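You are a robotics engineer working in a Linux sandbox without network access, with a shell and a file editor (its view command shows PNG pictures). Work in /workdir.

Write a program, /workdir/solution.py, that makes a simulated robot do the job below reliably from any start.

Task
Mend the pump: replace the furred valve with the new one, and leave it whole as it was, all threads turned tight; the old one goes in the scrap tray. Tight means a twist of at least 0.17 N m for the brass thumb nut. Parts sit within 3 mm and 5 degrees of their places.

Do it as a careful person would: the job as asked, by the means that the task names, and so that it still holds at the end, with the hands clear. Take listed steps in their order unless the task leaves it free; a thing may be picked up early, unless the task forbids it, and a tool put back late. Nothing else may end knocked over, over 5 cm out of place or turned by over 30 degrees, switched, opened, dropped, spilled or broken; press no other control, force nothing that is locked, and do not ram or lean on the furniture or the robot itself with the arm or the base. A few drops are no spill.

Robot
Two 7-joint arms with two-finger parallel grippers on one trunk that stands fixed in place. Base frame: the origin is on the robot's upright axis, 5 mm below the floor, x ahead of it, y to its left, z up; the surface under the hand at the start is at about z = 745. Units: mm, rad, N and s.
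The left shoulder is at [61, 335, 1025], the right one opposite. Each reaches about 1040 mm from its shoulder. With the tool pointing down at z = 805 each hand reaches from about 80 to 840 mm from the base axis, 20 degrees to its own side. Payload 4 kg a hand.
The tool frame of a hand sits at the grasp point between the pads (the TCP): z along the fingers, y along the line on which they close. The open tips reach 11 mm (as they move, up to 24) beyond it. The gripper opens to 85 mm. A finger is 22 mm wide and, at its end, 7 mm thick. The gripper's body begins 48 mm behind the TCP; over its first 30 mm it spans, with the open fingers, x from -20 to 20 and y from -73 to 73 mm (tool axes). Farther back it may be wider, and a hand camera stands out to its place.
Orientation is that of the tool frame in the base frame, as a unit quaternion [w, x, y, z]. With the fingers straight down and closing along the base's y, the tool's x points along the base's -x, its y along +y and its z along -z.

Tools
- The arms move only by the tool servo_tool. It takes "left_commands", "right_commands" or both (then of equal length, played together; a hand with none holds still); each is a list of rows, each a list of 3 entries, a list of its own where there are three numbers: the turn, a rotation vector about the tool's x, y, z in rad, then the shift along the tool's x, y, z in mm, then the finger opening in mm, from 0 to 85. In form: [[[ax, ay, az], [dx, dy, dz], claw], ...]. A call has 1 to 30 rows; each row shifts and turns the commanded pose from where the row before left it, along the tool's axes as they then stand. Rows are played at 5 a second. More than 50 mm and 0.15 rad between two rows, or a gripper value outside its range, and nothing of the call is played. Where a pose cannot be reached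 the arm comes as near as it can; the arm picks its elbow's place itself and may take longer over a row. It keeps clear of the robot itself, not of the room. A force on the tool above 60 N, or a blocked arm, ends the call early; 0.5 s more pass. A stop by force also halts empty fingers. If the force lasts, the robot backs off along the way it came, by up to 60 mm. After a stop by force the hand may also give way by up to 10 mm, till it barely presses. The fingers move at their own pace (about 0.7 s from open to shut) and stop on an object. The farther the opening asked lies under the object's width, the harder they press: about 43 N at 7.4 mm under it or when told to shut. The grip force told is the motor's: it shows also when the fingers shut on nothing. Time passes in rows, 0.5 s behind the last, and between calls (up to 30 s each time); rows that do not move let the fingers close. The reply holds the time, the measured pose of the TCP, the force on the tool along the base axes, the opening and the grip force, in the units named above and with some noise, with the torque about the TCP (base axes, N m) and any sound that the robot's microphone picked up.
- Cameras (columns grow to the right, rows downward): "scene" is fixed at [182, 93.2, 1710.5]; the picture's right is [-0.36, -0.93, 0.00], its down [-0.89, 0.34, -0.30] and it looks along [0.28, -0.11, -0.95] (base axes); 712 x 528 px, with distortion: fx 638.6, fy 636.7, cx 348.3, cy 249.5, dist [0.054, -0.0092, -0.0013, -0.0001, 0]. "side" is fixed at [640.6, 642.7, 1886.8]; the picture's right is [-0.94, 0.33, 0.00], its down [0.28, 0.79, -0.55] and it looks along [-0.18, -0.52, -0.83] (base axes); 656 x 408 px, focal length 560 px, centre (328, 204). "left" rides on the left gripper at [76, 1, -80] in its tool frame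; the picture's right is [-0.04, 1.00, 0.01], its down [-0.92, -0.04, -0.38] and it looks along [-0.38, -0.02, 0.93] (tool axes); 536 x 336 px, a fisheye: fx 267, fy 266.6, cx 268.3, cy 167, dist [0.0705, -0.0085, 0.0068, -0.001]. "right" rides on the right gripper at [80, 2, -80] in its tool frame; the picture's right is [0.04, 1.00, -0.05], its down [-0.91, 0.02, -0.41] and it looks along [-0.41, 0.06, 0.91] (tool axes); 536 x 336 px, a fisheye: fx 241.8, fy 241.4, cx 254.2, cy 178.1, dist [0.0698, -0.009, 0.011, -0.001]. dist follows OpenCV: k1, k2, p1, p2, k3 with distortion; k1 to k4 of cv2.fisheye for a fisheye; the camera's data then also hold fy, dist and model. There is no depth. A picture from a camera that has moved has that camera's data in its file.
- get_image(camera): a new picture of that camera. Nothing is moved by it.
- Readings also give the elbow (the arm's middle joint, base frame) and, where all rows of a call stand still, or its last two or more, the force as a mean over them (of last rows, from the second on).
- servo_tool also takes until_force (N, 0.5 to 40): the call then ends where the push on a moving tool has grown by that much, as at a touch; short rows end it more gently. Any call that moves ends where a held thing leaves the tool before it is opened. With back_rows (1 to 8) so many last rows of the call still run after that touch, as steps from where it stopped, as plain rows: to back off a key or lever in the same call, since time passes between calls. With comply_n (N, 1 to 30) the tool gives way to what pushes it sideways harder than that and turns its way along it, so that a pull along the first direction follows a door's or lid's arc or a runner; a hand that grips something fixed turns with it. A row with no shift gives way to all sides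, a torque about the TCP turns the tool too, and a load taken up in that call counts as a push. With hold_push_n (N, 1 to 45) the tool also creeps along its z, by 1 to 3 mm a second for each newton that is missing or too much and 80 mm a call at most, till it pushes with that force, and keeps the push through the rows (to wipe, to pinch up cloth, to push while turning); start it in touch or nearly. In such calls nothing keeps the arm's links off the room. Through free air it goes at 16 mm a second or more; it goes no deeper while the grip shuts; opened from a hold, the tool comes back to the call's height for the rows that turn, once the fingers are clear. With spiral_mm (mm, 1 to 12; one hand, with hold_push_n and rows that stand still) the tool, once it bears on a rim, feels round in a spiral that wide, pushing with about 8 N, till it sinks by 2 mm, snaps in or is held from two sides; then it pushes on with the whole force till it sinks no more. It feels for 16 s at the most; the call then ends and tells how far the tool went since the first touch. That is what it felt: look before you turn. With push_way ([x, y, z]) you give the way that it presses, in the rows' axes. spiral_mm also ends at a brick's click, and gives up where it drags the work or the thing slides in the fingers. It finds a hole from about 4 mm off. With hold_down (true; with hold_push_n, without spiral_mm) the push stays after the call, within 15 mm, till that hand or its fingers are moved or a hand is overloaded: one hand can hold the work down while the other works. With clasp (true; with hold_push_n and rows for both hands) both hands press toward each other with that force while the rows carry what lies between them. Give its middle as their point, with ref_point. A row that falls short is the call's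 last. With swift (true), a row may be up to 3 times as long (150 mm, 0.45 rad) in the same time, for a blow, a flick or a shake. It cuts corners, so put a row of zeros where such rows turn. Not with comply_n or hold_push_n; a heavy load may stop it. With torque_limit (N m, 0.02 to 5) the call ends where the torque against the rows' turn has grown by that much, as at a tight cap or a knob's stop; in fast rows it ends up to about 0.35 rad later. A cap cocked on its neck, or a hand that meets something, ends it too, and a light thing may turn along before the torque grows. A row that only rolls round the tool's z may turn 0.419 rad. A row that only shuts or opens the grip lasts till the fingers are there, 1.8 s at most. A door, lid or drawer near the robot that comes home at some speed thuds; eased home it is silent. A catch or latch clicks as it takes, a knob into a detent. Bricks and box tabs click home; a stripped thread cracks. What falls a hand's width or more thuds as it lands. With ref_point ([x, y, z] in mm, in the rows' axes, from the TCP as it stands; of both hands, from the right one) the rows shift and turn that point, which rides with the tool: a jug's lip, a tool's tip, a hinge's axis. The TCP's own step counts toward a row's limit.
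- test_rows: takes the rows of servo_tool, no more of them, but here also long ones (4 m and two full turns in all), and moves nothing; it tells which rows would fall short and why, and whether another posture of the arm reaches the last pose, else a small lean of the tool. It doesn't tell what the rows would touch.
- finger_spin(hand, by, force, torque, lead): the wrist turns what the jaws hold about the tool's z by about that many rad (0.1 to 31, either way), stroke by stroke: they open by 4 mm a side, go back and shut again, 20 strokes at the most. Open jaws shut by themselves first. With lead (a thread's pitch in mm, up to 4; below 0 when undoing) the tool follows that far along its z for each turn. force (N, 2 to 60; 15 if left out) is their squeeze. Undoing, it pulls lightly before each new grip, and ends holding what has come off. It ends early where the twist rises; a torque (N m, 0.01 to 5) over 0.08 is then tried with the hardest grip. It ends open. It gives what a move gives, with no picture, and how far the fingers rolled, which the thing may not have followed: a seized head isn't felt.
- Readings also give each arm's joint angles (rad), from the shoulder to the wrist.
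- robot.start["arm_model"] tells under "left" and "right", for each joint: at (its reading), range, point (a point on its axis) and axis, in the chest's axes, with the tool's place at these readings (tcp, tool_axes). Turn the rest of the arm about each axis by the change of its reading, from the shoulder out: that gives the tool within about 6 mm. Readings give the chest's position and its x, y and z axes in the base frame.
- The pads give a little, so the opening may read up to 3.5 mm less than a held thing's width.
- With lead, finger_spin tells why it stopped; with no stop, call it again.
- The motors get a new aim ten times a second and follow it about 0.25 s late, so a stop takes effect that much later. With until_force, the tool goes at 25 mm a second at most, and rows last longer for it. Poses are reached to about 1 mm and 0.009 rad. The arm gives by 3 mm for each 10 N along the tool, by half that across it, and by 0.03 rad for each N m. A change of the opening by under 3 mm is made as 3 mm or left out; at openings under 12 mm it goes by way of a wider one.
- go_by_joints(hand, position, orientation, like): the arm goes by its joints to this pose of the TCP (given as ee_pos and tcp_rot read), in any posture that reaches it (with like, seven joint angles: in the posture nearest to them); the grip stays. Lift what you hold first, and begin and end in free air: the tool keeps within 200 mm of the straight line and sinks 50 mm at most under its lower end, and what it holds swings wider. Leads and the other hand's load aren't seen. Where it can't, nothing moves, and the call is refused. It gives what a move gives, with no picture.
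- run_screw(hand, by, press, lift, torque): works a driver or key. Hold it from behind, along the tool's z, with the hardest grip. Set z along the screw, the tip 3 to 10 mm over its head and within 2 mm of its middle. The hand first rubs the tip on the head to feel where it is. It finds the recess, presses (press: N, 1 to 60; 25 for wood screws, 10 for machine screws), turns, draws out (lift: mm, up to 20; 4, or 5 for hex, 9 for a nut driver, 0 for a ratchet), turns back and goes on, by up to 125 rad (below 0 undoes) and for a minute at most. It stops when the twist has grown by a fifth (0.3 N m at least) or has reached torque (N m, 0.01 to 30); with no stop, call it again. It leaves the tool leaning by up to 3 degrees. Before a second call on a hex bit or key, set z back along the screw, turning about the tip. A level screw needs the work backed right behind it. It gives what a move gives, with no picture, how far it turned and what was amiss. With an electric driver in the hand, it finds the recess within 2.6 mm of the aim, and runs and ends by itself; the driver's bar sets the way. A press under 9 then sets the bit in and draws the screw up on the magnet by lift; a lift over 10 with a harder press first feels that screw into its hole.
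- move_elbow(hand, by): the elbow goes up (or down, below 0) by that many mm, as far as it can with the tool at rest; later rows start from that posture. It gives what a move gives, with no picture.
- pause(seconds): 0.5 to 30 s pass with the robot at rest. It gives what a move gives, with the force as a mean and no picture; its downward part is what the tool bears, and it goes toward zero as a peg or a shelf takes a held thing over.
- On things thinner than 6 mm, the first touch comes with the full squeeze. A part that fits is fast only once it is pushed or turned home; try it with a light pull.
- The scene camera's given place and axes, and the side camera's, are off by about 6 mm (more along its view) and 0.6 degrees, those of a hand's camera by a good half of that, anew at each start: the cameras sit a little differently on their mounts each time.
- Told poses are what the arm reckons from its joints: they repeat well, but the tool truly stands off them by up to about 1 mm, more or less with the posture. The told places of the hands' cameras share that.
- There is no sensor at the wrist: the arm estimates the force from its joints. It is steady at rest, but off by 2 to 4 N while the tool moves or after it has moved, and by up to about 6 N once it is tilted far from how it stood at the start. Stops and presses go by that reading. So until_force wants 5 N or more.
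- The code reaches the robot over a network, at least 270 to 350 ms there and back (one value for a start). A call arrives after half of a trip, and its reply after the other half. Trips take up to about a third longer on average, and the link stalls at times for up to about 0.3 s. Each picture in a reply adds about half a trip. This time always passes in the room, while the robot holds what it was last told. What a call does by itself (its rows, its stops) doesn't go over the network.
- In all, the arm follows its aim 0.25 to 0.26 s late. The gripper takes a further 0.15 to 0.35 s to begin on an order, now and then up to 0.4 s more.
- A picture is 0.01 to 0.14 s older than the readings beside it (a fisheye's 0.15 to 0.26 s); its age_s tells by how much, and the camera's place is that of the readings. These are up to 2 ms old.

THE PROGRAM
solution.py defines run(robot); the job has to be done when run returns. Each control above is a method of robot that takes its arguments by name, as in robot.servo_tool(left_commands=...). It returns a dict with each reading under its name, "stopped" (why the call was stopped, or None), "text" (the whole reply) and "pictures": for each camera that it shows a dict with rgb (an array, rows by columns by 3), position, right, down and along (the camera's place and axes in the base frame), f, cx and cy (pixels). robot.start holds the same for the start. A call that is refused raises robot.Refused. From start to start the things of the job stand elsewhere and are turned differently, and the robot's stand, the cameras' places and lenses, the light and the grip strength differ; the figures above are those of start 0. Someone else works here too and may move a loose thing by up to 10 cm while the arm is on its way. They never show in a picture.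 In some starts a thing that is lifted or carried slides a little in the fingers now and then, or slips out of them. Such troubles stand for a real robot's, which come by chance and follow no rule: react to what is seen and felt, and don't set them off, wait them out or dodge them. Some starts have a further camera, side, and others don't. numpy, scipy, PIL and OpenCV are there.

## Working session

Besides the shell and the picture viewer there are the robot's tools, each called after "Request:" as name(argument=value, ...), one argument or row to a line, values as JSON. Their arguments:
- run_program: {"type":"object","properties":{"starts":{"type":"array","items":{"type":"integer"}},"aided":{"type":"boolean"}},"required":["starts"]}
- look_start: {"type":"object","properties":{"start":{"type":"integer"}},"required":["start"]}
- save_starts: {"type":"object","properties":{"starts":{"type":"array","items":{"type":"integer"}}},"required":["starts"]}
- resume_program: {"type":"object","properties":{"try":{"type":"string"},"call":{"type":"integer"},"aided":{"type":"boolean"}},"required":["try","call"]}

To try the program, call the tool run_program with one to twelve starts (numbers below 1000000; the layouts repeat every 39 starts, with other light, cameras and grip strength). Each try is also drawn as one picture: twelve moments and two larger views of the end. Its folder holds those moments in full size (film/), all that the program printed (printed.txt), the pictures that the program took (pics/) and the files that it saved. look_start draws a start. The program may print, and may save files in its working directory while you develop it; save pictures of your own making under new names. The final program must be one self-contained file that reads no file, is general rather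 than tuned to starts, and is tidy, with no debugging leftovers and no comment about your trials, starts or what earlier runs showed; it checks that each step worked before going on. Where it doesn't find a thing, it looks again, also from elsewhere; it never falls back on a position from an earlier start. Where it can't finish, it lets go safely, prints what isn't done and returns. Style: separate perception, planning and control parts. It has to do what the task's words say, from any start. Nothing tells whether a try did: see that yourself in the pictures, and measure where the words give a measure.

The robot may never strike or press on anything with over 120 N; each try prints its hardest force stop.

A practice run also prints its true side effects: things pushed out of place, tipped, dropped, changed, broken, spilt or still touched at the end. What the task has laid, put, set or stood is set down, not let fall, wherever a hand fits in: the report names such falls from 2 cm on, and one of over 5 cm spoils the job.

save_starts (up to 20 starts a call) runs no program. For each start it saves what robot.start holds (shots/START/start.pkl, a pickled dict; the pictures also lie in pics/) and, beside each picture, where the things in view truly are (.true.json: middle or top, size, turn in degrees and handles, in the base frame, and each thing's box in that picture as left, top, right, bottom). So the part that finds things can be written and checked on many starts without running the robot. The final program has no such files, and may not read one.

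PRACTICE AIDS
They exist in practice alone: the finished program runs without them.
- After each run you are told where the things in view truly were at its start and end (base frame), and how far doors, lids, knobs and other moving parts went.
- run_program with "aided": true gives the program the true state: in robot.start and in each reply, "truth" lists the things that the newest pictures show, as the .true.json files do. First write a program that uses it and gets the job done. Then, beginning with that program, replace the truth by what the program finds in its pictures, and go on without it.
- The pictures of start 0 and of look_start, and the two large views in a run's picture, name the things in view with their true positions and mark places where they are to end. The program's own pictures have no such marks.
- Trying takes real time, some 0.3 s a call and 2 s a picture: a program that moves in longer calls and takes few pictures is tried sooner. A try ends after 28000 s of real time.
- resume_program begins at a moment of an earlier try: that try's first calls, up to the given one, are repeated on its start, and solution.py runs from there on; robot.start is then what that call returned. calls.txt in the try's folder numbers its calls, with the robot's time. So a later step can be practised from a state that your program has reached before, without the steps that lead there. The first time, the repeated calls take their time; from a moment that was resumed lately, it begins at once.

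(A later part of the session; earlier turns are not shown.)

```bash
cd /workdir && sed -n 520,1050p solution.py
```

```text
        self.outline = np.zeros_like(self.looks)    # the bare bench with the small things on it

    def add(self, view, columns=()):
        """Count what has the bench's one smooth colour as bare. New looks weigh most.

        The columns enclose parts that come and go, and that are left out of the map.
        """
        plan = Plan(view, self.centre, self.HALF, self.cell)
        seen = ndimage.binary_erosion(plan.seen, iterations=5)
        seen &= apart(plan.points, view.position) < 1.5 * (view.position[2] - self.centre[2])
        seen &= ~behind_pump(view, plan.points, self.centre)
        for *place, radius, bottom, top in columns:
            for z in (bottom, top):
                seen &= apart(view.slide(plan.points, z), place) > radius + 2 * self.MARGIN
        logs = np.log(plan.blur(plan.rgb, 2.4) + 15)
        light, colour = logs[..., 1], logs[..., ::2] - logs[..., 1:2]
        slope = (np.hypot(*np.gradient(light, self.cell))
                 + 2 * np.hypot(*np.gradient(colour, self.cell, axis=(0, 1))).max(-1))
        smooth = ndimage.binary_opening(slope < 0.014, iterations=2)
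        bench = largest_patch(smooth & seen & (light > math.log(75)))
        if not bench.any():
            return
        like = np.linalg.norm(colour - np.median(colour[bench], 0), axis=-1) < 0.12
        like &= abs(light - np.median(light[bench])) < 0.5
        labels = ndimage.label(smooth)[0]
        votes = np.bincount(labels.ravel(), (seen * (like - 0.6)).ravel())
        bare = smooth & (votes > 20)[labels]
        self.looks[seen] = 0.6 * self.looks[seen] + 1
        self.bare_looks[seen] = 0.6 * self.bare_looks[seen] + bare[seen]
        self.update()

    def clear(self, foot, radius):
        """Count the place from which a round part has been taken as bare."""
        under = apart(self.points, foot) < radius + 1.5 * self.MARGIN
        self.looks[under] = self.bare_looks[under] = 1
        self.update()

    def update(self):
        """Work out the room. Specks and streaks that are too thin to be things are shadows."""
        bare = largest_patch(self.bare_looks > 0.62 * self.looks)
        thick = self.cell * ndimage.distance_transform_edt(~bare) > 1.5 * self.MARGIN
        bare = ~ndimage.binary_propagation(thick, mask=~bare)
        bare = largest_patch(ndimage.binary_opening(bare, iterations=3))
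        inside, outside = (ndimage.distance_transform_edt(mask) for mask in (bare, ~bare))
        self.room = self.cell * (inside - outside)
        self.outline = self.cell * ndimage.distance_transform_edt(self.room > -100) > 90


# ---------------------------------------------------------------------------
# Planning
# ---------------------------------------------------------------------------

TIP_LENGTH = 24.0           # from the TCP to the ends of nearly shut fingers
FINGER_WIDTH = 22.0
WRIST_LENGTH = 333.5        # from the finger ends to the wrist joint
UPPER_ARM, FOREARM = 420.8, 314.5
ARM_LENGTH = 731.0          # from the shoulder to the wrist joint, just short of straight
ARM_FOLDED = 270.0
WRIST_BEND = 1.9            # just short of its stop
YAW_RANGE = 2.75            # either side of the wrist's middle position
POINTING_DOWN = np.diag([-1.0, 1.0, -1.0])
GRIP_PLAY = 10.0            # how much wider than a part the fingers open
GRIP_TILTS = (0.0, 0.2, 0.35, 0.5)      # tilted further, the camera would meet the bench
WALL_OPENING = 26.0         # of fingers that go down on both sides of the tray's wall
ROLLED_TILT = -0.7          # of a hand that has rolled a part over
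CLUTTER_HEIGHT = 95.0       # of what may stand where the bench is not known to be bare


@dataclass
class Pump:
    """The pump as one arm has measured it."""
    foot: np.ndarray
    yaw: float
    scale: float
    studs: np.ndarray

    def level(self, height):
        return self.foot[2] + self.scale * height

    def on_axis(self, height):
        return at_height(self.foot, self.level(height))

    def on_stud(self, index, height):
        return at_height(self.studs[index], self.level(height))

    def columns(self, closed):
        """Upright cylinders (x, y, radius, bottom, top) that enclose the pump."""
        top = PLATE_HEIGHT + NUT.height + 3 if closed else STUD_HEIGHT
        columns = [(self.foot, BODY_RADIUS, 0, PLATE_HEIGHT if closed else BODY_HEIGHT)]
        columns += [(stud, LUG_RADIUS, 70, top) for stud in self.studs]
        if closed:
            barbs = self.foot + (BARB_REACH - 10) * heading(self.yaw + np.radians([90, -90]))
            columns += [(barb, 12, BODY_HEIGHT, PLATE_HEIGHT) for barb in barbs]
            columns += [(self.foot, HEAD.grip_width / 2, 0, KNOB_HEIGHT)]
        return [(*place[:2], self.scale * radius, self.level(low), self.level(high))
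                for place, radius, low, high in columns]


@dataclass(eq=False)
class Part:
    shape: Shape
    pose: Pose                          # where it was last known to be
    fitted: bool = True                 # whether it sits in the pump
    fallen: bool = False                # whether it lies as it fell
    spot: Optional[np.ndarray] = None   # its place on the bench
    flips: int = 0                      # goes that are left for getting it the right way up

    def note_fall(self, place):
        self.pose, self.fitted, self.fallen, self.flips = Pose(place, 0.0), False, True, 5

    def columns(self, foot):
        x, y, z = foot
        return [(x, y, self.shape.radius, z, z + self.shape.face),
                (x, y, self.shape.grip_width / 2, z, z + self.shape.height)]


def tray_columns(pose):
    """Upright cylinders along the rim of the tray."""
    ways = heading(around(48))
    rim = ways / abs(ways).max(1, keepdims=True) * [*np.flip(TRAY_SIZE) / 2, 0]
    return [(x, y, 3, z, z + TRAY_HEIGHT)
            for x, y, z in pose.foot + rim @ rotation(pose.yaw * UP).T]


def hand_axes(yaw, tilt):
    return rotation(yaw * UP) @ rotation([0, -tilt, 0]) @ POINTING_DOWN


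class Reach:
    """What one arm can get at, and how its hand has to stand there."""

    def __init__(self, side):
        self.sign = 1 if side == 'left' else -1
        self.shoulder = np.array([60.0, 330.0 * self.sign, 1025.0])
        self.rest = np.array([430.0, 580.0 * self.sign, 1040.0])

    def span(self, tips):
        return np.linalg.norm(tips + WRIST_LENGTH * UP - self.shoulder, axis=-1)

    def shortfall(self, tips):
        """By how much the upright hand fails to reach these places."""
        span = self.span(tips)
        return np.maximum(0, np.maximum(span - ARM_LENGTH, ARM_FOLDED - span))

    def middle_yaw(self, tip):
        return bearing(tip - self.shoulder) + self.sign * math.pi

    def nearest_yaw(self, tip, yaw):
        """The yaw in the wrist's range that faces most nearly the given way."""
        middle = self.middle_yaw(tip)
        return middle + np.clip(wrap(yaw - middle), -YAW_RANGE, YAW_RANGE)

    def lean(self, tip, pointing):
        """The turn by which a hand that points this way has to lean over to get so far."""
        way = tip - self.shoulder
        length = np.linalg.norm(way)
        cosine = (length ** 2 + WRIST_LENGTH ** 2 - ARM_LENGTH ** 2) / (2 * length * WRIST_LENGTH)
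        angle = math.acos(pointing @ way / length) - math.acos(np.clip(cosine, -1, 1))
        pivot = np.cross(pointing, way)
        return max(0.0, angle) * pivot / np.linalg.norm(pivot)

    def axes(self, tip, yaw, tilt):
        axes = hand_axes(yaw, tilt)
        return rotation(self.lean(tip, axes[:, 2])) @ axes

    def wrist_bend(self, tip, pointing):
        """The angle between forearm and hand, with the elbow up."""
        way = tip - WRIST_LENGTH * pointing - self.shoulder
        span = np.clip(np.linalg.norm(way), ARM_FOLDED, ARM_LENGTH)
        droop = math.acos((span ** 2 + FOREARM ** 2 - UPPER_ARM ** 2) / (2 * span * FOREARM))
        slope = math.asin(way[2] / np.linalg.norm(way)) - droop
        forearm = math.cos(slope) * heading(bearing(way)) + math.sin(slope) * UP
        return math.acos(np.clip(forearm @ pointing, -1, 1))

    def strain(self, tip, yaw, tilt):
        """High where wrist or elbow are near their stops, or the forearm comes down too low."""
        twist, pointing = abs(yaw - self.middle_yaw(tip)), hand_axes(yaw, tilt)[:, 2]
        excess = (twist - YAW_RANGE,
                  self.wrist_bend(tip + 1.2 * KNOB_HEIGHT * UP, pointing) - WRIST_BEND,
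                  1 - np.linalg.norm(tip - WRIST_LENGTH * pointing - self.shoulder) / ARM_FOLDED,
                  pointing @ heading(bearing(tip - self.shoulder)) - 0.5)
        return (twist + 1000 * np.maximum(0, excess).sum()
                + 300 * np.linalg.norm(self.lean(tip, pointing)))

    def least_turn(self, tip, yaw, symmetry, start):
        """Of the yaws that are like this one, the nearest to `start` in the wrist's range."""
        middle = self.middle_yaw(tip)
        spare = max(0.0, YAW_RANGE - symmetry / 2)
        start = np.clip(start, middle - spare, middle + spare)
        return start + wrap(yaw - start, symmetry)


def hand_spheres(tip, axes, opening):
    """Middles and radii of spheres that enclose fingers, wrist and camera."""
    half = opening / 2
    fingers = ((half + 2, 10, 9), (half + 5, 30, 12), (half + 16, 55, 18), (40, 85, 22))
    wrist = [(0, 0, -125, 42), (0, 0, -170, 46), (0, 0, -240, 60)]
    camera = [(80, 0, -112, 25), (75, 0, -185, 45)]
    spheres = np.array(wrist + camera + [(0, side * y, -back, radius)
                                         for side in (1, -1) for y, back, radius in fingers])
    return tip + spheres[:, :3] @ axes.T, spheres[:, 3]


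def grip_point(shape, foot, tilt):
    """Where the tip goes to grip a part. The corners of tilted fingers need more height."""
    return foot + (shape.grip_height + FINGER_WIDTH / 2 * abs(math.sin(tilt))) * UP


def marks_hidden(shape, turn):
    """How badly a part that is held at this turn against the hand hides its marks."""
    facing = -shape.marks @ heading(-turn) / (np.linalg.norm(shape.marks[0]) + 1e-9)
    return 1 - np.sort(facing)[-2:][0]


class Surroundings:
    """What a hand or a part has to keep clear of."""

    def __init__(self, bench, columns):
        self.bench, self.columns = bench, np.array(columns)

    def hand_cost(self, reach, tip, yaw, tilt, opening):
        """High where the hand comes near a thing, hangs over unknown ground or is strained."""
        middles, radii = hand_spheres(tip, reach.axes(tip, yaw, tilt), opening)
        across = apart(middles[:, None], self.columns) - self.columns[:, 2]
        z = middles[:, 2:]
        upward = np.maximum(self.columns[:, 3] - z, z - self.columns[:, 4])
        clearance = (np.hypot(np.maximum(across, 0), np.maximum(upward, 0)) - radii[:, None]).min()
        overhang = np.maximum(0, radii - self.bench.value(self.bench.room, middles))
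        depth = np.maximum(0, self.bench.centre[2] + CLUTTER_HEIGHT + radii - middles[:, 2])
        in_clutter = np.minimum(overhang, depth) * (across.min(1) > 50)
        return (4 * max(0, 20 - clearance) + 30 * max(0, 5 - clearance) + 0.2 * overhang.max()
                + 8 * abs(tilt) * in_clutter.max() + reach.strain(tip, yaw, tilt))

    def stance_cost(self, reach, shape, foot, yaw, tilt):
        tip = grip_point(shape, foot, tilt)
        return self.hand_cost(reach, tip, yaw, tilt, shape.grip_width + GRIP_PLAY)

    def stance_to_grip(self, reach, part, dislike):
        """The best yaw and tilt for gripping a loose part; `dislike` rates a yaw besides."""
        shape, pose = part.shape, part.pose
        middle = reach.middle_yaw(pose.foot)

        def cost(stance):
            yaw, tilt = stance
            return (self.stance_cost(reach, shape, pose.foot, yaw, tilt) + dislike(yaw)
                    + 30 * marks_hidden(shape, pose.yaw - yaw) + 100 * (tilt > 0) + 100 * tilt)

        yaws = middle + wrap(pose.yaw + around(12) - middle)
        return min(((yaw, tilt) for yaw in yaws for tilt in GRIP_TILTS), key=cost)

    def stance_to_roll_over(self, reach, part, yaws):
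        """The best of these yaws for gripping a part, with as much tilt as there is room for."""
        middle = reach.middle_yaw(part.pose.foot)

        def cost(stance):
            yaw, tilt = stance
            return self.stance_cost(reach, part.shape, part.pose.foot, yaw, tilt) - 150 * tilt

        yaws = middle + wrap(yaws - middle)
        return min(((yaw, tilt) for yaw in yaws for tilt in GRIP_TILTS), key=cost)

    def stances_to_slide_tray(self, reach, tray, shift, turn):
        """Tip and yaw, before and after, of a hand that slides the tray by its handiest wall."""
        middle = reach.middle_yaw(tray.foot)

        def stances(side, across):
            wall = rotation(tray.yaw * UP) @ (heading(side) * [*np.flip(TRAY_SIZE) / 2, 0])
            centre = tray.foot + 0.7 * TRAY_HEIGHT * UP
            yaw = middle + wrap(tray.yaw + side + across - middle)
            return (centre + wall, yaw), (centre + shift + rotation(turn * UP) @ wall, yaw + turn)

        def cost(way):
            return sum(self.hand_cost(reach, tip, yaw, 0.0, WALL_OPENING) for tip, yaw in way)

        return min((stances(side, across) for side in around(4) for across in around(4)[1::2]),
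                   key=cost)

    def yaw_to_set_down(self, reach, shape, foot, tilt, start):
        """The best yaw for setting a part down, for a hand that now has the yaw `start`."""
        middle = reach.middle_yaw(foot)
        return min(middle + wrap(start + around(36) - middle), key=lambda yaw:
                   self.stance_cost(reach, shape, foot, yaw, tilt) + 15 * abs(yaw - start))

    def parking_spot(self, radius, source, reaches):
        """Bare bench for a thing of this radius: roomy, off the edge, and near its source."""
        points, room = self.bench.points, self.bench.room
        for column in self.columns:
            room = np.minimum(room, apart(points, column) - column[2])
        spare = room - max(radius, 30)
        cost = 2 * np.maximum(0, 25 - spare) + 50 * np.maximum(0, 3 - spare)
        cost += 0.25 * apart(points, source) - 200 * self.bench.blur(self.bench.outline, 90)
        for reach, weight in zip(reaches, (10, 1)):
            low, high = (reach.shortfall(points + share * KNOB_HEIGHT * UP) for share in (0.7, 1.3))
            cost += weight * (low + 0.05 * high)
        cost[(spare < -BenchMap.MARGIN) | (apart(points, self.bench.centre) < 135)] = np.inf
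        if not np.isfinite(cost.min()):
            raise Trouble('there is no free place on the bench')
        return points[np.unravel_index(np.argmin(cost), cost.shape)]


# ---------------------------------------------------------------------------
# Control: one hand
# ---------------------------------------------------------------------------

SHUT, OPEN = 0.0, 85.0
TOUCH_FORCE = 5.0
ARM_GIVE = 1.2              # mm for each N, at the most
ROW_SHIFT, ROW_TURN, ROW_ROLL, CALL_ROWS = 48.0, 0.145, 0.41, 30    # what servo_tool takes


@dataclass
class Leg:
    """One straight piece of a hand's way. What is left out stays as it is."""
    to: Optional[np.ndarray] = None
    rise: float = 0.0
    yaw: Optional[float] = None
    tilt: Optional[float] = None
    opening: Optional[float] = None
    pace: float = 35.0      # mm a row
    roll: float = 0.125     # rad a row


@dataclass
class Hold:
    """How a part sits in the fingers."""
    part: Part
    height: float           # of the tip over the part's foot
    turn: float             # of the part against the hand
    tilt: float             # that the hand needs to set the part down


class Hand:
    """Moves one hand and reads its senses."""

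    def __init__(self, robot, side):
        self.robot, self.side, self.reach = robot, side, Reach(side)
        self.reply = robot.start
        self.opening = min(OPEN, self.width)
        self.mount = np.zeros(6)
        self.pump = None
        self.hold = None
        self.adopt_pose()

    def reading(self, name):
        return np.array(self.reply[f'{self.side}_{name}'], float)

    @property
    def width(self):
        return float(self.reading('gripper_width'))

    @property
    def axes(self):
        return Rotation.from_quat(np.roll(self.reading('tcp_rot'), -1)).as_matrix()

    @property
    def tip(self):
        return self.reading('ee_pos') + TIP_LENGTH * self.axes[:, 2]

    @property
    def yaw(self):
        turn = self.axes @ POINTING_DOWN
        yaw = math.atan2(turn[1, 0] - turn[0, 1], turn[0, 0] + turn[1, 1])
        rough = self.reach.middle_yaw(self.tip) - self.reach.sign * self.reading('joint angles')[6]
        return rough + wrap(yaw - rough)

    @property
    def is_folded(self):
        return self.reading('joint angles')[1] < 0

    @property
    def travel_height(self):
        """A height of the tip at which hand and load pass over everything."""
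        if self.pump is None:
            return ROUGH_BENCH[2] + KNOB_HEIGHT + 50
        return self.pump.level(KNOB_HEIGHT) + (18 if self.hold else 30)

    def look(self):
        picture = self.robot.get_image(camera=self.side)['pictures'][self.side]
        return View(picture, self.mount, (self.tip, self.axes, self.width))

    def adopt_pose(self):
        """Take the measured pose for the aim: the commanded pose, from which rows count."""
        self.aim, self.aim_axes = self.reading('ee_pos'), self.axes
        self.goal, self.goal_yaw = self.tip, self.yaw
        upright = self.reach.axes(self.goal, self.goal_yaw, 0.0)
        self.goal_tilt = -Rotation.from_matrix(upright.T @ self.axes).as_rotvec()[1]
        self.doubt = np.full(6, 2.0)    # of the aim, against that of one reading

    def rows_to(self, tip, yaw, tilt):
        """Rows that take the aim to this stance: one, if the limits allow it."""
        axes = self.reach.axes(tip, yaw, tilt)
        shift = tip - TIP_LENGTH * axes[:, 2] - self.aim
        turn = Rotation.from_matrix(self.aim_axes.T @ axes).as_rotvec()
        count = max(np.linalg.norm(shift) / ROW_SHIFT, np.linalg.norm(turn) / ROW_TURN, 1)
        if count > 1 and np.linalg.norm(shift) < 0.5 and np.linalg.norm(turn[:2]) < 0.004:
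            turn[:2] = 0
            count = abs(turn[2]) / ROW_ROLL
        count, rows = math.ceil(count), []
        for _ in range(count):
            step = np.round(shift / count @ self.aim_axes, 1)   # as the robot rounds it
            rows.append([(turn / count).tolist(), step.tolist(), self.opening])
            self.aim = self.aim + self.aim_axes @ step
            self.aim_axes = self.aim_axes @ rotation(turn / count)
        self.goal, self.goal_yaw, self.goal_tilt = tip, yaw, tilt
        return rows

    def rows_for(self, leg):
        tip, yaw, tilt = self.goal, self.goal_yaw, self.goal_tilt
        shift = (0 if leg.to is None else leg.to - tip) + leg.rise * UP
        roll = 0 if leg.yaw is None else leg.yaw - yaw
        swing = 0 if leg.tilt is None else leg.tilt - tilt
        self.opening = float(self.opening if leg.opening is None else leg.opening)
        count = math.ceil(max(np.linalg.norm(shift) / leg.pace, math.hypot(roll, swing) / leg.roll))
        if count == 0:
            return [[[0.0] * 3, [0.0] * 3, self.opening]]
        return [row for share in np.arange(1, count + 1) / count for row in
                self.rows_to(tip + share * shift, yaw + share * roll, tilt + share * swing)]

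    def play(self, legs, **stop):
        """Send the legs to the robot; tell why it stopped early, if it did."""
        rows = [row for leg in legs for row in self.rows_for(leg)]
        for first in range(0, len(rows), CALL_ROWS):
            commands = {f'{self.side}_commands': rows[first:first + CALL_ROWS]}
            self.reply = self.robot.servo_tool(**commands, **stop)
            if self.reply['stopped'] or self.has_lost_hold():
                break
        return self.reply['stopped'] or ''

    def has_lost_hold(self):
        return (self.hold is not None and self.opening == SHUT
                and self.width < 0.5 * self.hold.part.shape.grip_width)

    def move(self, *legs, bound=False, **stop):
        """Go along the legs; tell whether the stop that was asked for ended them.

        A bound hand is held off its aim by what it grips.
        """
        start = self.goal
        why = self.play(legs, **stop)
        if self.has_lost_hold():
            part, self.hold = self.hold.part, None
            self.adopt_pose()
            if not part.fitted:
                part.note_fall(at_height(self.tip, self.pump.foot[2]))
            raise Trouble(f'the {part.shape.name} slipped out of the fingers')
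        if 'asked' in why and 'until_force' in stop:
            way = (self.goal - start) / np.linalg.norm(self.goal - start)
            self.rows_to(start + way * (way @ (self.tip - start)), self.goal_yaw, self.goal_tilt)
            self.doubt[:3] += 3 * abs(way)
        elif why:
            self.adopt_pose()
            if 'asked' not in why:
                raise Trouble(why)
        elif not bound:
            self.settle()
        return bool(why)

    def settle(self):
        """Wait for a free hand to arrive, and keep the reckoning of its aim true."""
        if np.linalg.norm(self.aim - self.reading('ee_pos')) > 1.5:
            self.move(Leg(), Leg(), bound=True)
        shift = self.reading('ee_pos') - self.aim
        turn = Rotation.from_matrix(self.aim_axes.T @ self.axes).as_rotvec()
        if np.linalg.norm(shift) > 5 or np.linalg.norm(turn) > 0.15:
            self.adopt_pose()
            self.move(Leg(tilt=self.goal_tilt / 2), bound=True)     # eases the wrist off its stop
            raise Trouble(f'the {self.side} arm falls short of its aim')
        gain = self.doubt / (self.doubt + 1)
        self.aim = self.aim + gain[:3] * shift
        self.aim_axes = self.aim_axes @ rotation(gain[3:] * turn)
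        self.doubt = gain + 0.02

    def travel(self, tip, yaw=None, tilt=0.0, opening=None):
        """Go to a place: up, across above everything, and down."""
        if yaw is None:
            middle = self.reach.middle_yaw(tip)
            yaw = np.clip(self.goal_yaw, middle - YAW_RANGE, middle + YAW_RANGE)
        height = self.travel_height
        legs = [Leg(to=at_height(tip, max(tip[2], height)), yaw=yaw, tilt=tilt, opening=opening)]
        if self.goal[2] < height - 2:
            legs = [Leg(to=at_height(self.goal, height), pace=30), Leg(), *legs]
        if tip[2] < height:
            legs = [*legs, Leg(), Leg(to=tip, pace=25)]
        self.move(*legs)

    def hover(self, point, yaw=None, higher=0.0):
        """Go above a place to look at it; empty fingers open out of the picture."""
        self.travel(at_height(point, self.travel_height + higher), yaw,
                    opening=None if self.hold else OPEN)

    def approach(self, tip, pace=5.0, force=TOUCH_FORCE):
        """Go straight there, or till something is in the way; tell whether it was.

        The force reading wanders, so a stop counts only if it comes again.
        """
        left = math.inf
        while self.move(Leg(to=tip, pace=pace), until_force=force):
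            before, left = left, np.linalg.norm(tip - self.goal)
            if left < 0.5 or left > before - 1:
                return True
        return False

    def feel(self, expected, slack, force=TOUCH_FORCE):
        """Go down till the hand bears on something; tell by how much that is too high."""
        depth = slack + ARM_GIVE * force
        if not self.approach(at_height(self.goal, expected - depth), 1.5, force):
            raise Trouble('nothing was felt under the hand')
        return self.tip[2] - expected

    def touch_top(self, point, slack, yaw=None):
        """The height of what is at about this point, by the shut fingers."""
        self.travel(point + (slack + 4) * UP, yaw, opening=SHUT)
        return point[2] + self.feel(point[2], slack)

    def grip(self, part):
        """Shut the fingers; tell whether the part is between them."""
        shape, pose, opening = part.shape, part.pose, self.opening
        self.move(Leg(opening=SHUT), bound=True)
        if abs(self.width - shape.grip_width) > 3.5:
            self.move(Leg(opening=opening))
            return False
        self.hold = Hold(part, self.tip[2] - pose.foot[2], pose.yaw - self.yaw, self.goal_tilt)
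        return True

    def release(self):
        self.move(Leg(opening=min(OPEN, self.width + GRIP_PLAY)), bound=True)
        self.hold = None

    def unfold(self):
        """Bring a shoulder that is bent over backward into the posture with the longer reach."""
        joints = self.reading('joint angles').tolist()
```

```bash
cd /workdir && sed -n 1050,1500p solution.py
```

```text
        joints = self.reading('joint angles').tolist()
        like = [wrap(joints[0] + math.pi), -joints[1], wrap(joints[2] + math.pi), *joints[3:]]
        try:
            self.reply = self.robot.go_by_joints(
                hand=self.side, position=self.reading('ee_pos').tolist(),
                orientation=self.reading('tcp_rot').tolist(), like=like)
        except self.robot.Refused:
            return
        self.adopt_pose()

    def rest(self):
        if np.linalg.norm(self.goal - self.reach.rest) > 5:
            self.travel(self.reach.rest)
        if self.is_folded:
            self.unfold()


# ---------------------------------------------------------------------------
# Control: the state of the work
# ---------------------------------------------------------------------------

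class Work:
    """The two hands, of which one works at a time, and what is known of the things."""

    def __init__(self, robot):
        self.robot = robot
        self.hand, self.other_hand = Hand(robot, 'left'), Hand(robot, 'right')
        self.bench = self.tray = self.tray_home = None
        self.nuts = []
        self.head = self.old_valve = self.new_valve = None
        self.blocked = []   # columns where something unseen stood in the way

    @property
    def pump(self):
        return self.hand.pump

    def use(self, hand):
        if hand is not self.hand:
            self.hand, self.other_hand = hand, self.hand
        self.other_hand.rest()
        if hand.is_folded:
            hand.rest()
        return hand

    def hand_for(self, *places):
        """The hand that gets best at these places, the first above all; at a tie, that at work."""
        return min((self.hand, self.other_hand),
                   key=lambda hand: [round(hand.reach.shortfall(place) / 2) for place in places])

    def others(self, part):
        return [other for other in (*self.nuts, self.head, self.old_valve, self.new_valve)
                if other is not part]

    def surroundings(self, part):
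        """What is in this part's way: pump, tray, the other parts and the places kept for them."""
        columns = self.pump.columns(self.head.fitted) + tray_columns(self.tray) + self.blocked
        for other in self.others(part):
            foot = other.spot if other.fitted else other.pose.foot
            if foot is not None:
                columns += other.columns(foot)
        return Surroundings(self.bench, columns)

    def map_bench(self):
        loose = [part for part in self.others(None) if not part.fitted]
        self.bench.add(self.hand.look(),
                       [column for part in loose for column in part.columns(part.pose.foot)])

    def note_obstacle(self, place, radius):
        """Remember that something stopped the hand here, at its present height."""
        self.blocked.append((*place[:2], radius, self.pump.foot[2], self.hand.tip[2]))

    def parking_spot(self, part, next_hand):
        spot = self.surroundings(part).parking_spot(
            part.shape.radius, part.pose.foot, (next_hand.reach, self.hand.reach))
        return at_height(spot, self.pump.foot[2])

    def is_open(self, place):
        """Whether the place is on the open part of the bench, where a hand may hover."""
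        return (self.bench.value(self.bench.outline, place)[0] > 0
                or apart([self.pump.foot, self.tray.foot], place).min() < 80)

    def is_perched(self, part):
        """Whether a part has fallen onto something else than the bench."""
        return part.fallen and part.pose.foot[2] > self.pump.foot[2] + 2

    def facing_pump(self, place):
        """The yaw at which the camera sees this place from the side away from the pump."""
        return self.hand.reach.nearest_yaw(place, bearing(self.pump.foot - place))


# ---------------------------------------------------------------------------
# Control: finding things
# ---------------------------------------------------------------------------

SIGHT = 260.0               # how far to the side a hand's camera makes out a part
CAMERA_OFFSET = 70.0        # the tip is about this far beyond what lies under the camera

# Stances for looking at the nuts: twist of the wrist; height over them, way back and aside.
SURVEY = ((2.6, 110, 20, 0), (1.75, 40, 0, 25), (0.9, 110, 30, 0), (0.0, 40, 25, -20),
          (-0.9, 110, 30, 0), (-1.75, 40, -15, 0), (-2.6, 50, 20, 25))


def wide_views(work):
    """Sets of views of the whole bench: at the start, with the arms aside, from the hands."""
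    robot, hands = work.robot, (work.hand, work.other_hand)
    yield [View(picture) for picture in robot.start['pictures'].values()]
    for hand in hands:
        hand.rest()
    yield [View(robot.get_image(camera=name)['pictures'][name])
           for name in robot.start['pictures'] if name not in ('left', 'right')]
    for hand in hands:
        for x in (450, 600):
            place = np.array([x, 120 * hand.reach.sign, hand.reach.rest[2]])
            work.use(hand).travel(place, hand.reach.nearest_yaw(place, 0.0), opening=OPEN)
            yield [hand.look()]


def sight_pump(work):
    """Bring a hand over the pump, trying first where most cameras agree; tell its pose."""
    for views in wide_views(work):
        sightings = [pose for view in views for pose in find_pump(view, ROUGH_BENCH, 450)]
        for foot in (pose.foot for pose in agreed(sightings, 40)):
            hand = work.use(min((work.hand, work.other_hand), key=lambda h: h.reach.span(foot)))
            for yaw in (hand.reach.nearest_yaw(foot, way) for way in around(3)):
                hand.travel(foot + 250 * UP - 20 * heading(yaw), yaw, opening=OPEN)
                for pose in find_pump(hand.look(), foot, 130):
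                    return pose
    raise Trouble('no pump is in sight')


def survey(hand, tops, felt):
    """Look at the nuts from all round, to measure their tops and the hand's own camera."""
    middle = hand.reach.middle_yaw(tops.mean(0))
    way = math.copysign(1, hand.goal_yaw - middle)
    rays = []
    for twist, height, back, aside in SURVEY:
        yaw = middle + way * twist
        hand.travel(tops.mean(0) + rotation(yaw * UP) @ [-back, aside, height], yaw, opening=OPEN)
        view = hand.look()
        for index in np.flatnonzero(view.sees(tops)):
            point = centre_mark(view, NUT_ON_STUD, tops[index], 22)
            rays += [] if point is None else [Ray(view, index, point)]
        if rays:
            hand.mount, tops = calibrate(rays, tops, felt)
    counts = np.bincount([ray.index for ray in rays], minlength=len(tops))
    if counts.min() < 3 or typical_miss(rays, tops) > 1:
        hand.mount = np.zeros(6)
        raise Trouble('the thumb nuts could not be measured')
    return rays, tops


def measure_pump(work):
    """Find the pump, and get its place by sight and its heights by touch."""
    pose = sight_pump(work)
    hand = work.hand
    tops = HEAD.marks_at(pose.foot + (BODY_HEIGHT + NUT.face) * UP, pose.yaw)
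    rays, tops = survey(hand, tops, {})
    hand.mount, tops = calibrate(rays, tops, {1: hand.touch_top(tops[1], 12)})
    axis, yaw, scale = fit_lugs(tops)
    foot = at_height(axis, tops[:, 2].min() - scale * (PLATE_HEIGHT + NUT.face))
    hand.pump = Pump(foot, yaw, scale, tops)
    knob = hand.touch_top(hand.pump.on_axis(KNOB_HEIGHT), 4)
    views = list(dict.fromkeys(ray.view for ray in rays))
    work.bench = BenchMap(foot)
    for view in views:
        work.bench.add(view)
    spot = Surroundings(work.bench, hand.pump.columns(True)).parking_spot(0, foot, [hand.reach])
    bench = hand.touch_top(spot, 6, work.facing_pump(spot))
    hand.pump = Pump(at_height(axis, bench), yaw, (knob - bench) / KNOB_HEIGHT, tops)
    if abs(hand.pump.scale - scale) > 0.03:
        raise Trouble('the size of the pump as felt is not the one seen')
    take_stock(work, views)


def take_stock(work, views):
    """List the parts, with first guesses for the places of those that lie about."""
    pump = work.pump
    nut, head, old, new = (shape.scaled(pump.scale) for shape in (NUT, HEAD, OLD_VALVE, NEW_VALVE))

    def clearest(find):
        poses = [pose for view in views for pose in find(view)]
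        return max(poses, key=lambda pose: pose.score, default=Pose(pump.foot, 0.0))

    work.nuts = [Part(nut, Pose(top - nut.height * UP, 0.0)) for top in pump.studs]
    work.head = Part(head, Pose(pump.on_axis(BODY_HEIGHT), pump.yaw))
    work.old_valve = Part(old, Pose(pump.on_axis(SEAT_HEIGHT), pump.yaw))
    work.new_valve = Part(new, clearest(lambda view: find_parts(view, new, pump.foot, 300)), False)
    work.tray = clearest(lambda view: find_tray(view, pump.foot, 250))


def show_other_hand(work):
    """Let the other arm measure the pump too, since each reckons places a little differently."""
    pump = work.pump
    hand = work.use(work.other_hand)
    hand.pump = pump
    try:
        _, tops = survey(hand, pump.studs, dict(enumerate(pump.studs[:, 2])))
        axis, yaw, _ = fit_lugs(tops)
        knob = at_height(axis, pump.level(KNOB_HEIGHT))
        higher = 0.0 if hand.reach.shortfall(knob) > 5 else hand.touch_top(knob, 4) - knob[2]
        foot = at_height(axis, pump.foot[2] + higher)
        hand.pump = Pump(foot, yaw, pump.scale, tops + higher * UP)
    except Trouble as trouble:
        print(f'The {hand.side} arm goes by the measures of the other one: {trouble}.')
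    work.use(work.other_hand)


def search(work, place):
    """Views of the bench: from over the place, then round it, then round the pump."""
    work.hand.hover(place)
    yield work.hand.look()
    ring = work.pump.foot + 220 * heading(around(6))
    for station in (place, *sorted(ring, key=lambda point: apart(point, place))):
        if not work.hand.hold:
            work.use(work.hand_for(station))
        hand = work.hand
        if work.is_open(station) and hand.reach.shortfall(station) < 40:
            middle = hand.reach.middle_yaw(station)
            for twist in math.copysign(1, hand.goal_yaw - middle) * np.linspace(2.35, -2.35, 4):
                hand.hover(station, middle + twist, higher=60)
                yield hand.look()


def sight_tray(work, guess):
    for view in search(work, guess):
        for pose in find_tray(view, at_height(guess, work.pump.foot[2]), 200):
            return pose
    raise Trouble('the scrap tray is not to be seen')


def locate_tray(work):
    """Find the tray; if it is not where it was expected, look again from right above it."""
    pose = sight_tray(work, work.tray.foot)
    work.tray = pose if apart(pose.foot, work.tray.foot) < 25 else sight_tray(work, pose.foot)


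def unexplained(work, part, view, poses):
    """Those of the sightings that are on the bench, and not of another part."""
    for other in work.others(part):
        top = other.pose.foot + other.shape.face * UP
        if other in work.nuts or not other.fitted:
            poses = [pose for pose in poses if 0.8 * min(other.shape.radius, BODY_RADIUS)
                     < apart(view.slide(pose.foot + part.shape.face * UP, top[2]), top)]
    return [pose for pose in poses if work.is_open(pose.foot)]


def candidates(work, part, view):
    """Sightings that may be this part, upright on the bench or the pump, the likeliest first."""
    pump = work.pump
    poses = find_parts(view, part.shape, at_height(view.position, pump.foot[2]), SIGHT)
    if part.fallen:
        perches = (PLATE_HEIGHT,) if work.head.fitted else (SEAT_HEIGHT, BODY_HEIGHT + 6)
        poses += [pose for height in (*perches, STUD_HEIGHT)
                  for pose in find_parts(view, part.shape, pump.on_axis(height), 60)
                  if apart(pose.foot, pump.foot) < 60]
    return sorted(unexplained(work, part, view, poses),
                  key=lambda pose: apart(pose.foot, part.pose.foot) - 200 * pose.score)


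def toppled_pose(work, part, views):
    """Look straight down at the lumps in these views that may be the part; tell its pose.

    Where other things stand, only a clear sighting counts.
    """
    sightings = []
    for view in views:
        poses = find_toppled(view, part.shape, at_height(view.position, work.pump.foot[2]), SIGHT)
        sightings += unexplained(work, part, view, poses)
    for guess in agreed(sightings, 8):
        hand = work.use(work.hand_for(guess.foot))
        yaw = work.facing_pump(guess.foot)
        hand.hover(guess.foot + CAMERA_OFFSET * heading(yaw), yaw)
        for pose in agreed(find_toppled(hand.look(), part.shape, guess.foot, 12), 8):
            if pose.score > 0.75 or work.bench.value(work.bench.room, pose.foot)[0] > 0:
                return pose
    return None


def locate(work, part):
    """Find a loose part, wherever it has got to, and measure its pose."""
    views, refuted = [], []
    for view in search(work, part.pose.foot):
        views.append(view)
        guesses = [pose for pose in candidates(work, part, view)
                   if sum(apart(pose.foot, place) < 12 for place in refuted) < 2]
        for guess in guesses[:3]:
            pose = measure(work, part.shape, guess)
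            if pose and pose.foot[2] > work.pump.foot[2] - 5:
                if len(part.shape.marks) == 1:
                    pose.yaw = part.pose.yaw
                if pose.foot[2] < work.pump.foot[2] + (2.5 if part.fallen else 5):
                    pose.foot[2] = work.pump.foot[2]
                part.pose = pose
                return
            refuted.append(guess.foot)
    if part is not work.head and stand_up(work, part, views):
        raise Trouble(f'the {part.shape.name} had toppled over')
    raise Trouble(f'the {part.shape.name} is not to be seen')


def measure(work, shape, guess, yaw=None):
    """The pose of a part near the guess, from two views, or None if they disagree."""
    hand, rays = work.hand, []
    yaw = work.facing_pump(guess.foot) if yaw is None else yaw
    for aside in (45, -45):
        hand.hover(guess.foot + aside * heading(yaw + math.pi / 2), yaw)
        view = hand.look()
        sightings = find_parts(view, shape, guess.foot, 12)
        if not sightings:
            return None
        foot = sightings[0].foot
        turn = guess.yaw + wrap(sightings[0].yaw - guess.yaw, shape.symmetry)
        rays += (measure_marks(view, shape, foot, turn, 3)
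                 or [Ray(view, *mark) for mark in enumerate(shape.marks_at(foot, turn))])
    pose, miss = fit_pose(rays, shape, guess, (20, 20))
    return pose if miss < 1.5 and abs(pose.foot[2] - guess.foot[2]) < 22 else None


# ---------------------------------------------------------------------------
# Control: handling loose parts
# ---------------------------------------------------------------------------

def choose_spot(work, part, next_hand=None):
    """Pick the place on the bench where a part is to wait, and see that it is bare."""
    looked_at = []
    while not any(apart(part.spot, place) < 30 for place in looked_at):
        if part.spot is not None:
            work.hand.hover(part.spot, work.facing_pump(part.spot))
            work.map_bench()
            looked_at.append(part.spot)
        part.spot = work.parking_spot(part, next_hand or work.hand)


def reach_for(hand, part, yaw, tilt):
    shape, foot = part.shape, part.pose.foot
    entry = grip_point(shape, foot, tilt) - 55 * hand.reach.axes(foot, yaw, tilt)[:, 2]
    hand.travel(entry, yaw, tilt, shape.grip_width + GRIP_PLAY + 4)


def seize(work, part):
    """Go forward onto a loose part, grip it and lift it a little."""
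    hand, shape = work.hand, part.shape
    entry, tilt = hand.goal, hand.goal_tilt
    tip = grip_point(shape, part.pose.foot, tilt)
    hand.move(Leg(to=tip - (shape.height - shape.grip_height + 8) * hand.aim_axes[:, 2], pace=15))
    if hand.approach(tip):
        hand.move(Leg(rise=2))
    is_down = hand.tip[2] < tip[2] + 6
    if not is_down:
        for side in (1, -1):
            work.note_obstacle(hand.tip + side * (hand.width / 2 + 4) * hand.axes[:, 1], 8)
    gripped = is_down and hand.grip(part)
    hand.move(Leg(rise=5, pace=5), Leg(to=entry if tilt else None, pace=20))
    if not gripped:
        raise Trouble(f'the fingers missed the {shape.name}')
    work.bench.clear(part.pose.foot, min(shape.radius, BODY_RADIUS))


def pick_up(work, part, yaw, tilt):
    """Take a part that has just been located, with a last look from close by."""
    hand, shape, pose = work.hand, part.shape, part.pose
    reach_for(hand, part, yaw, tilt)
    view = hand.look()
    rays = measure_marks(view, shape, pose.foot, pose.yaw, 4)
    if len(rays) < len(shape.marks) and not any(
            apart(seen.foot, pose.foot) < 5 for seen in find_parts(view, shape, pose.foot, 5)):
        raise Trouble(f'the {shape.name} is no longer where it was')
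    if rays:
        part.pose = pose = fit_pose(rays, shape, pose, (3, 0.3))[0]
        if part in work.nuts and part.flips and not tilt and shows_collar(view, shape, pose.foot):
            part.flips -= 1
            if part.flips:
                flip(work, part)
                raise Trouble(f'the {shape.name} lay upside down')
            print(f'Not done: turn the {shape.name} the right way up.')
    seize(work, part)


def roll_over(work, part, pose, yaws):
    """Grip a part across its rim at one of these yaws, and roll it over onto open bench."""
    hand, lump = work.hand, Part(part.shape.by_rim(), pose)
    stance = work.surroundings(part).stance_to_roll_over(hand.reach, lump, yaws)
    part.pose, part.spot = pose, None
    choose_spot(work, part)
    reach_for(hand, lump, *stance)
    seize(work, lump)
    hand.hold = Hold(part, 0.45 * part.shape.height, 0.0, ROLLED_TILT)
    park(work)


def stand_up(work, part, views):
    """Roll a part over if it is seen toppled, and tell so. One that was rolled goes on that way."""
    pose = toppled_pose(work, part, views)
    if pose:
        yaw = part.pose.yaw + wrap(pose.yaw - part.pose.yaw, math.pi)
        roll_over(work, part, pose, yaw + around(2 if part.fallen else 1))
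    return pose is not None


def flip(work, nut):
    """Roll a nut from its top onto its side, and on onto its foot."""
    roll_over(work, nut, nut.pose, around(12))
    work.hand.hover(nut.pose.foot)
    stand_up(work, nut, [work.hand.look()])


def hangs_lower(hand, by):
    """Whether the held part has left its place in the fingers, and can have slid so far."""
    hold, shape = hand.hold, hand.hold.part.shape
    return by < shape.height - hold.height and not measure_marks(
        hand.look(), shape, hand.tip - hold.height * UP, hand.yaw + hold.turn, 2.5)


def set_down(work, foot):
    """Put the held part down there and let go, unless it meets something higher."""
    hand, hold = work.hand, work.hand.hold
    part, tip = hold.part, foot + hold.height * UP
    yaw = work.surroundings(part).yaw_to_set_down(
        hand.reach, part.shape, foot, hold.tilt, hand.goal_yaw)
    hand.travel(tip + (TRAY_HEIGHT + 12) * UP, yaw, hold.tilt)
    is_high = hand.approach(tip + 11 * UP) or hand.feel(tip[2], 5) > 10
    if is_high and not hangs_lower(hand, hand.tip[2] - tip[2]):
        return False
    part.pose, part.fallen = Pose(at_height(hand.tip, foot[2]), hand.yaw + hold.turn), False
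    hand.release()
    return True


def park(work):
    """Set the held part down at its place on the bench, or at the next free one."""
    part = work.hand.hold.part
    while True:
        if part.spot is None:
            part.spot = work.parking_spot(part, work.hand)
        if set_down(work, part.spot):
            return
        work.note_obstacle(part.spot, 30)
        part.spot = None


def put_aside(work, part, next_hand):
    """Move a part that lies awkwardly to open bench, within reach of the given hand."""
    if work.hand_for(part.pose.foot) is not work.hand:
        work.use(work.other_hand)
    part.spot = None
    choose_spot(work, part, next_hand)
    locate(work, part)
    stance = work.surroundings(part).stance_to_grip(work.hand.reach, part, lambda yaw: 0)
    pick_up(work, part, *stance)
    park(work)
```

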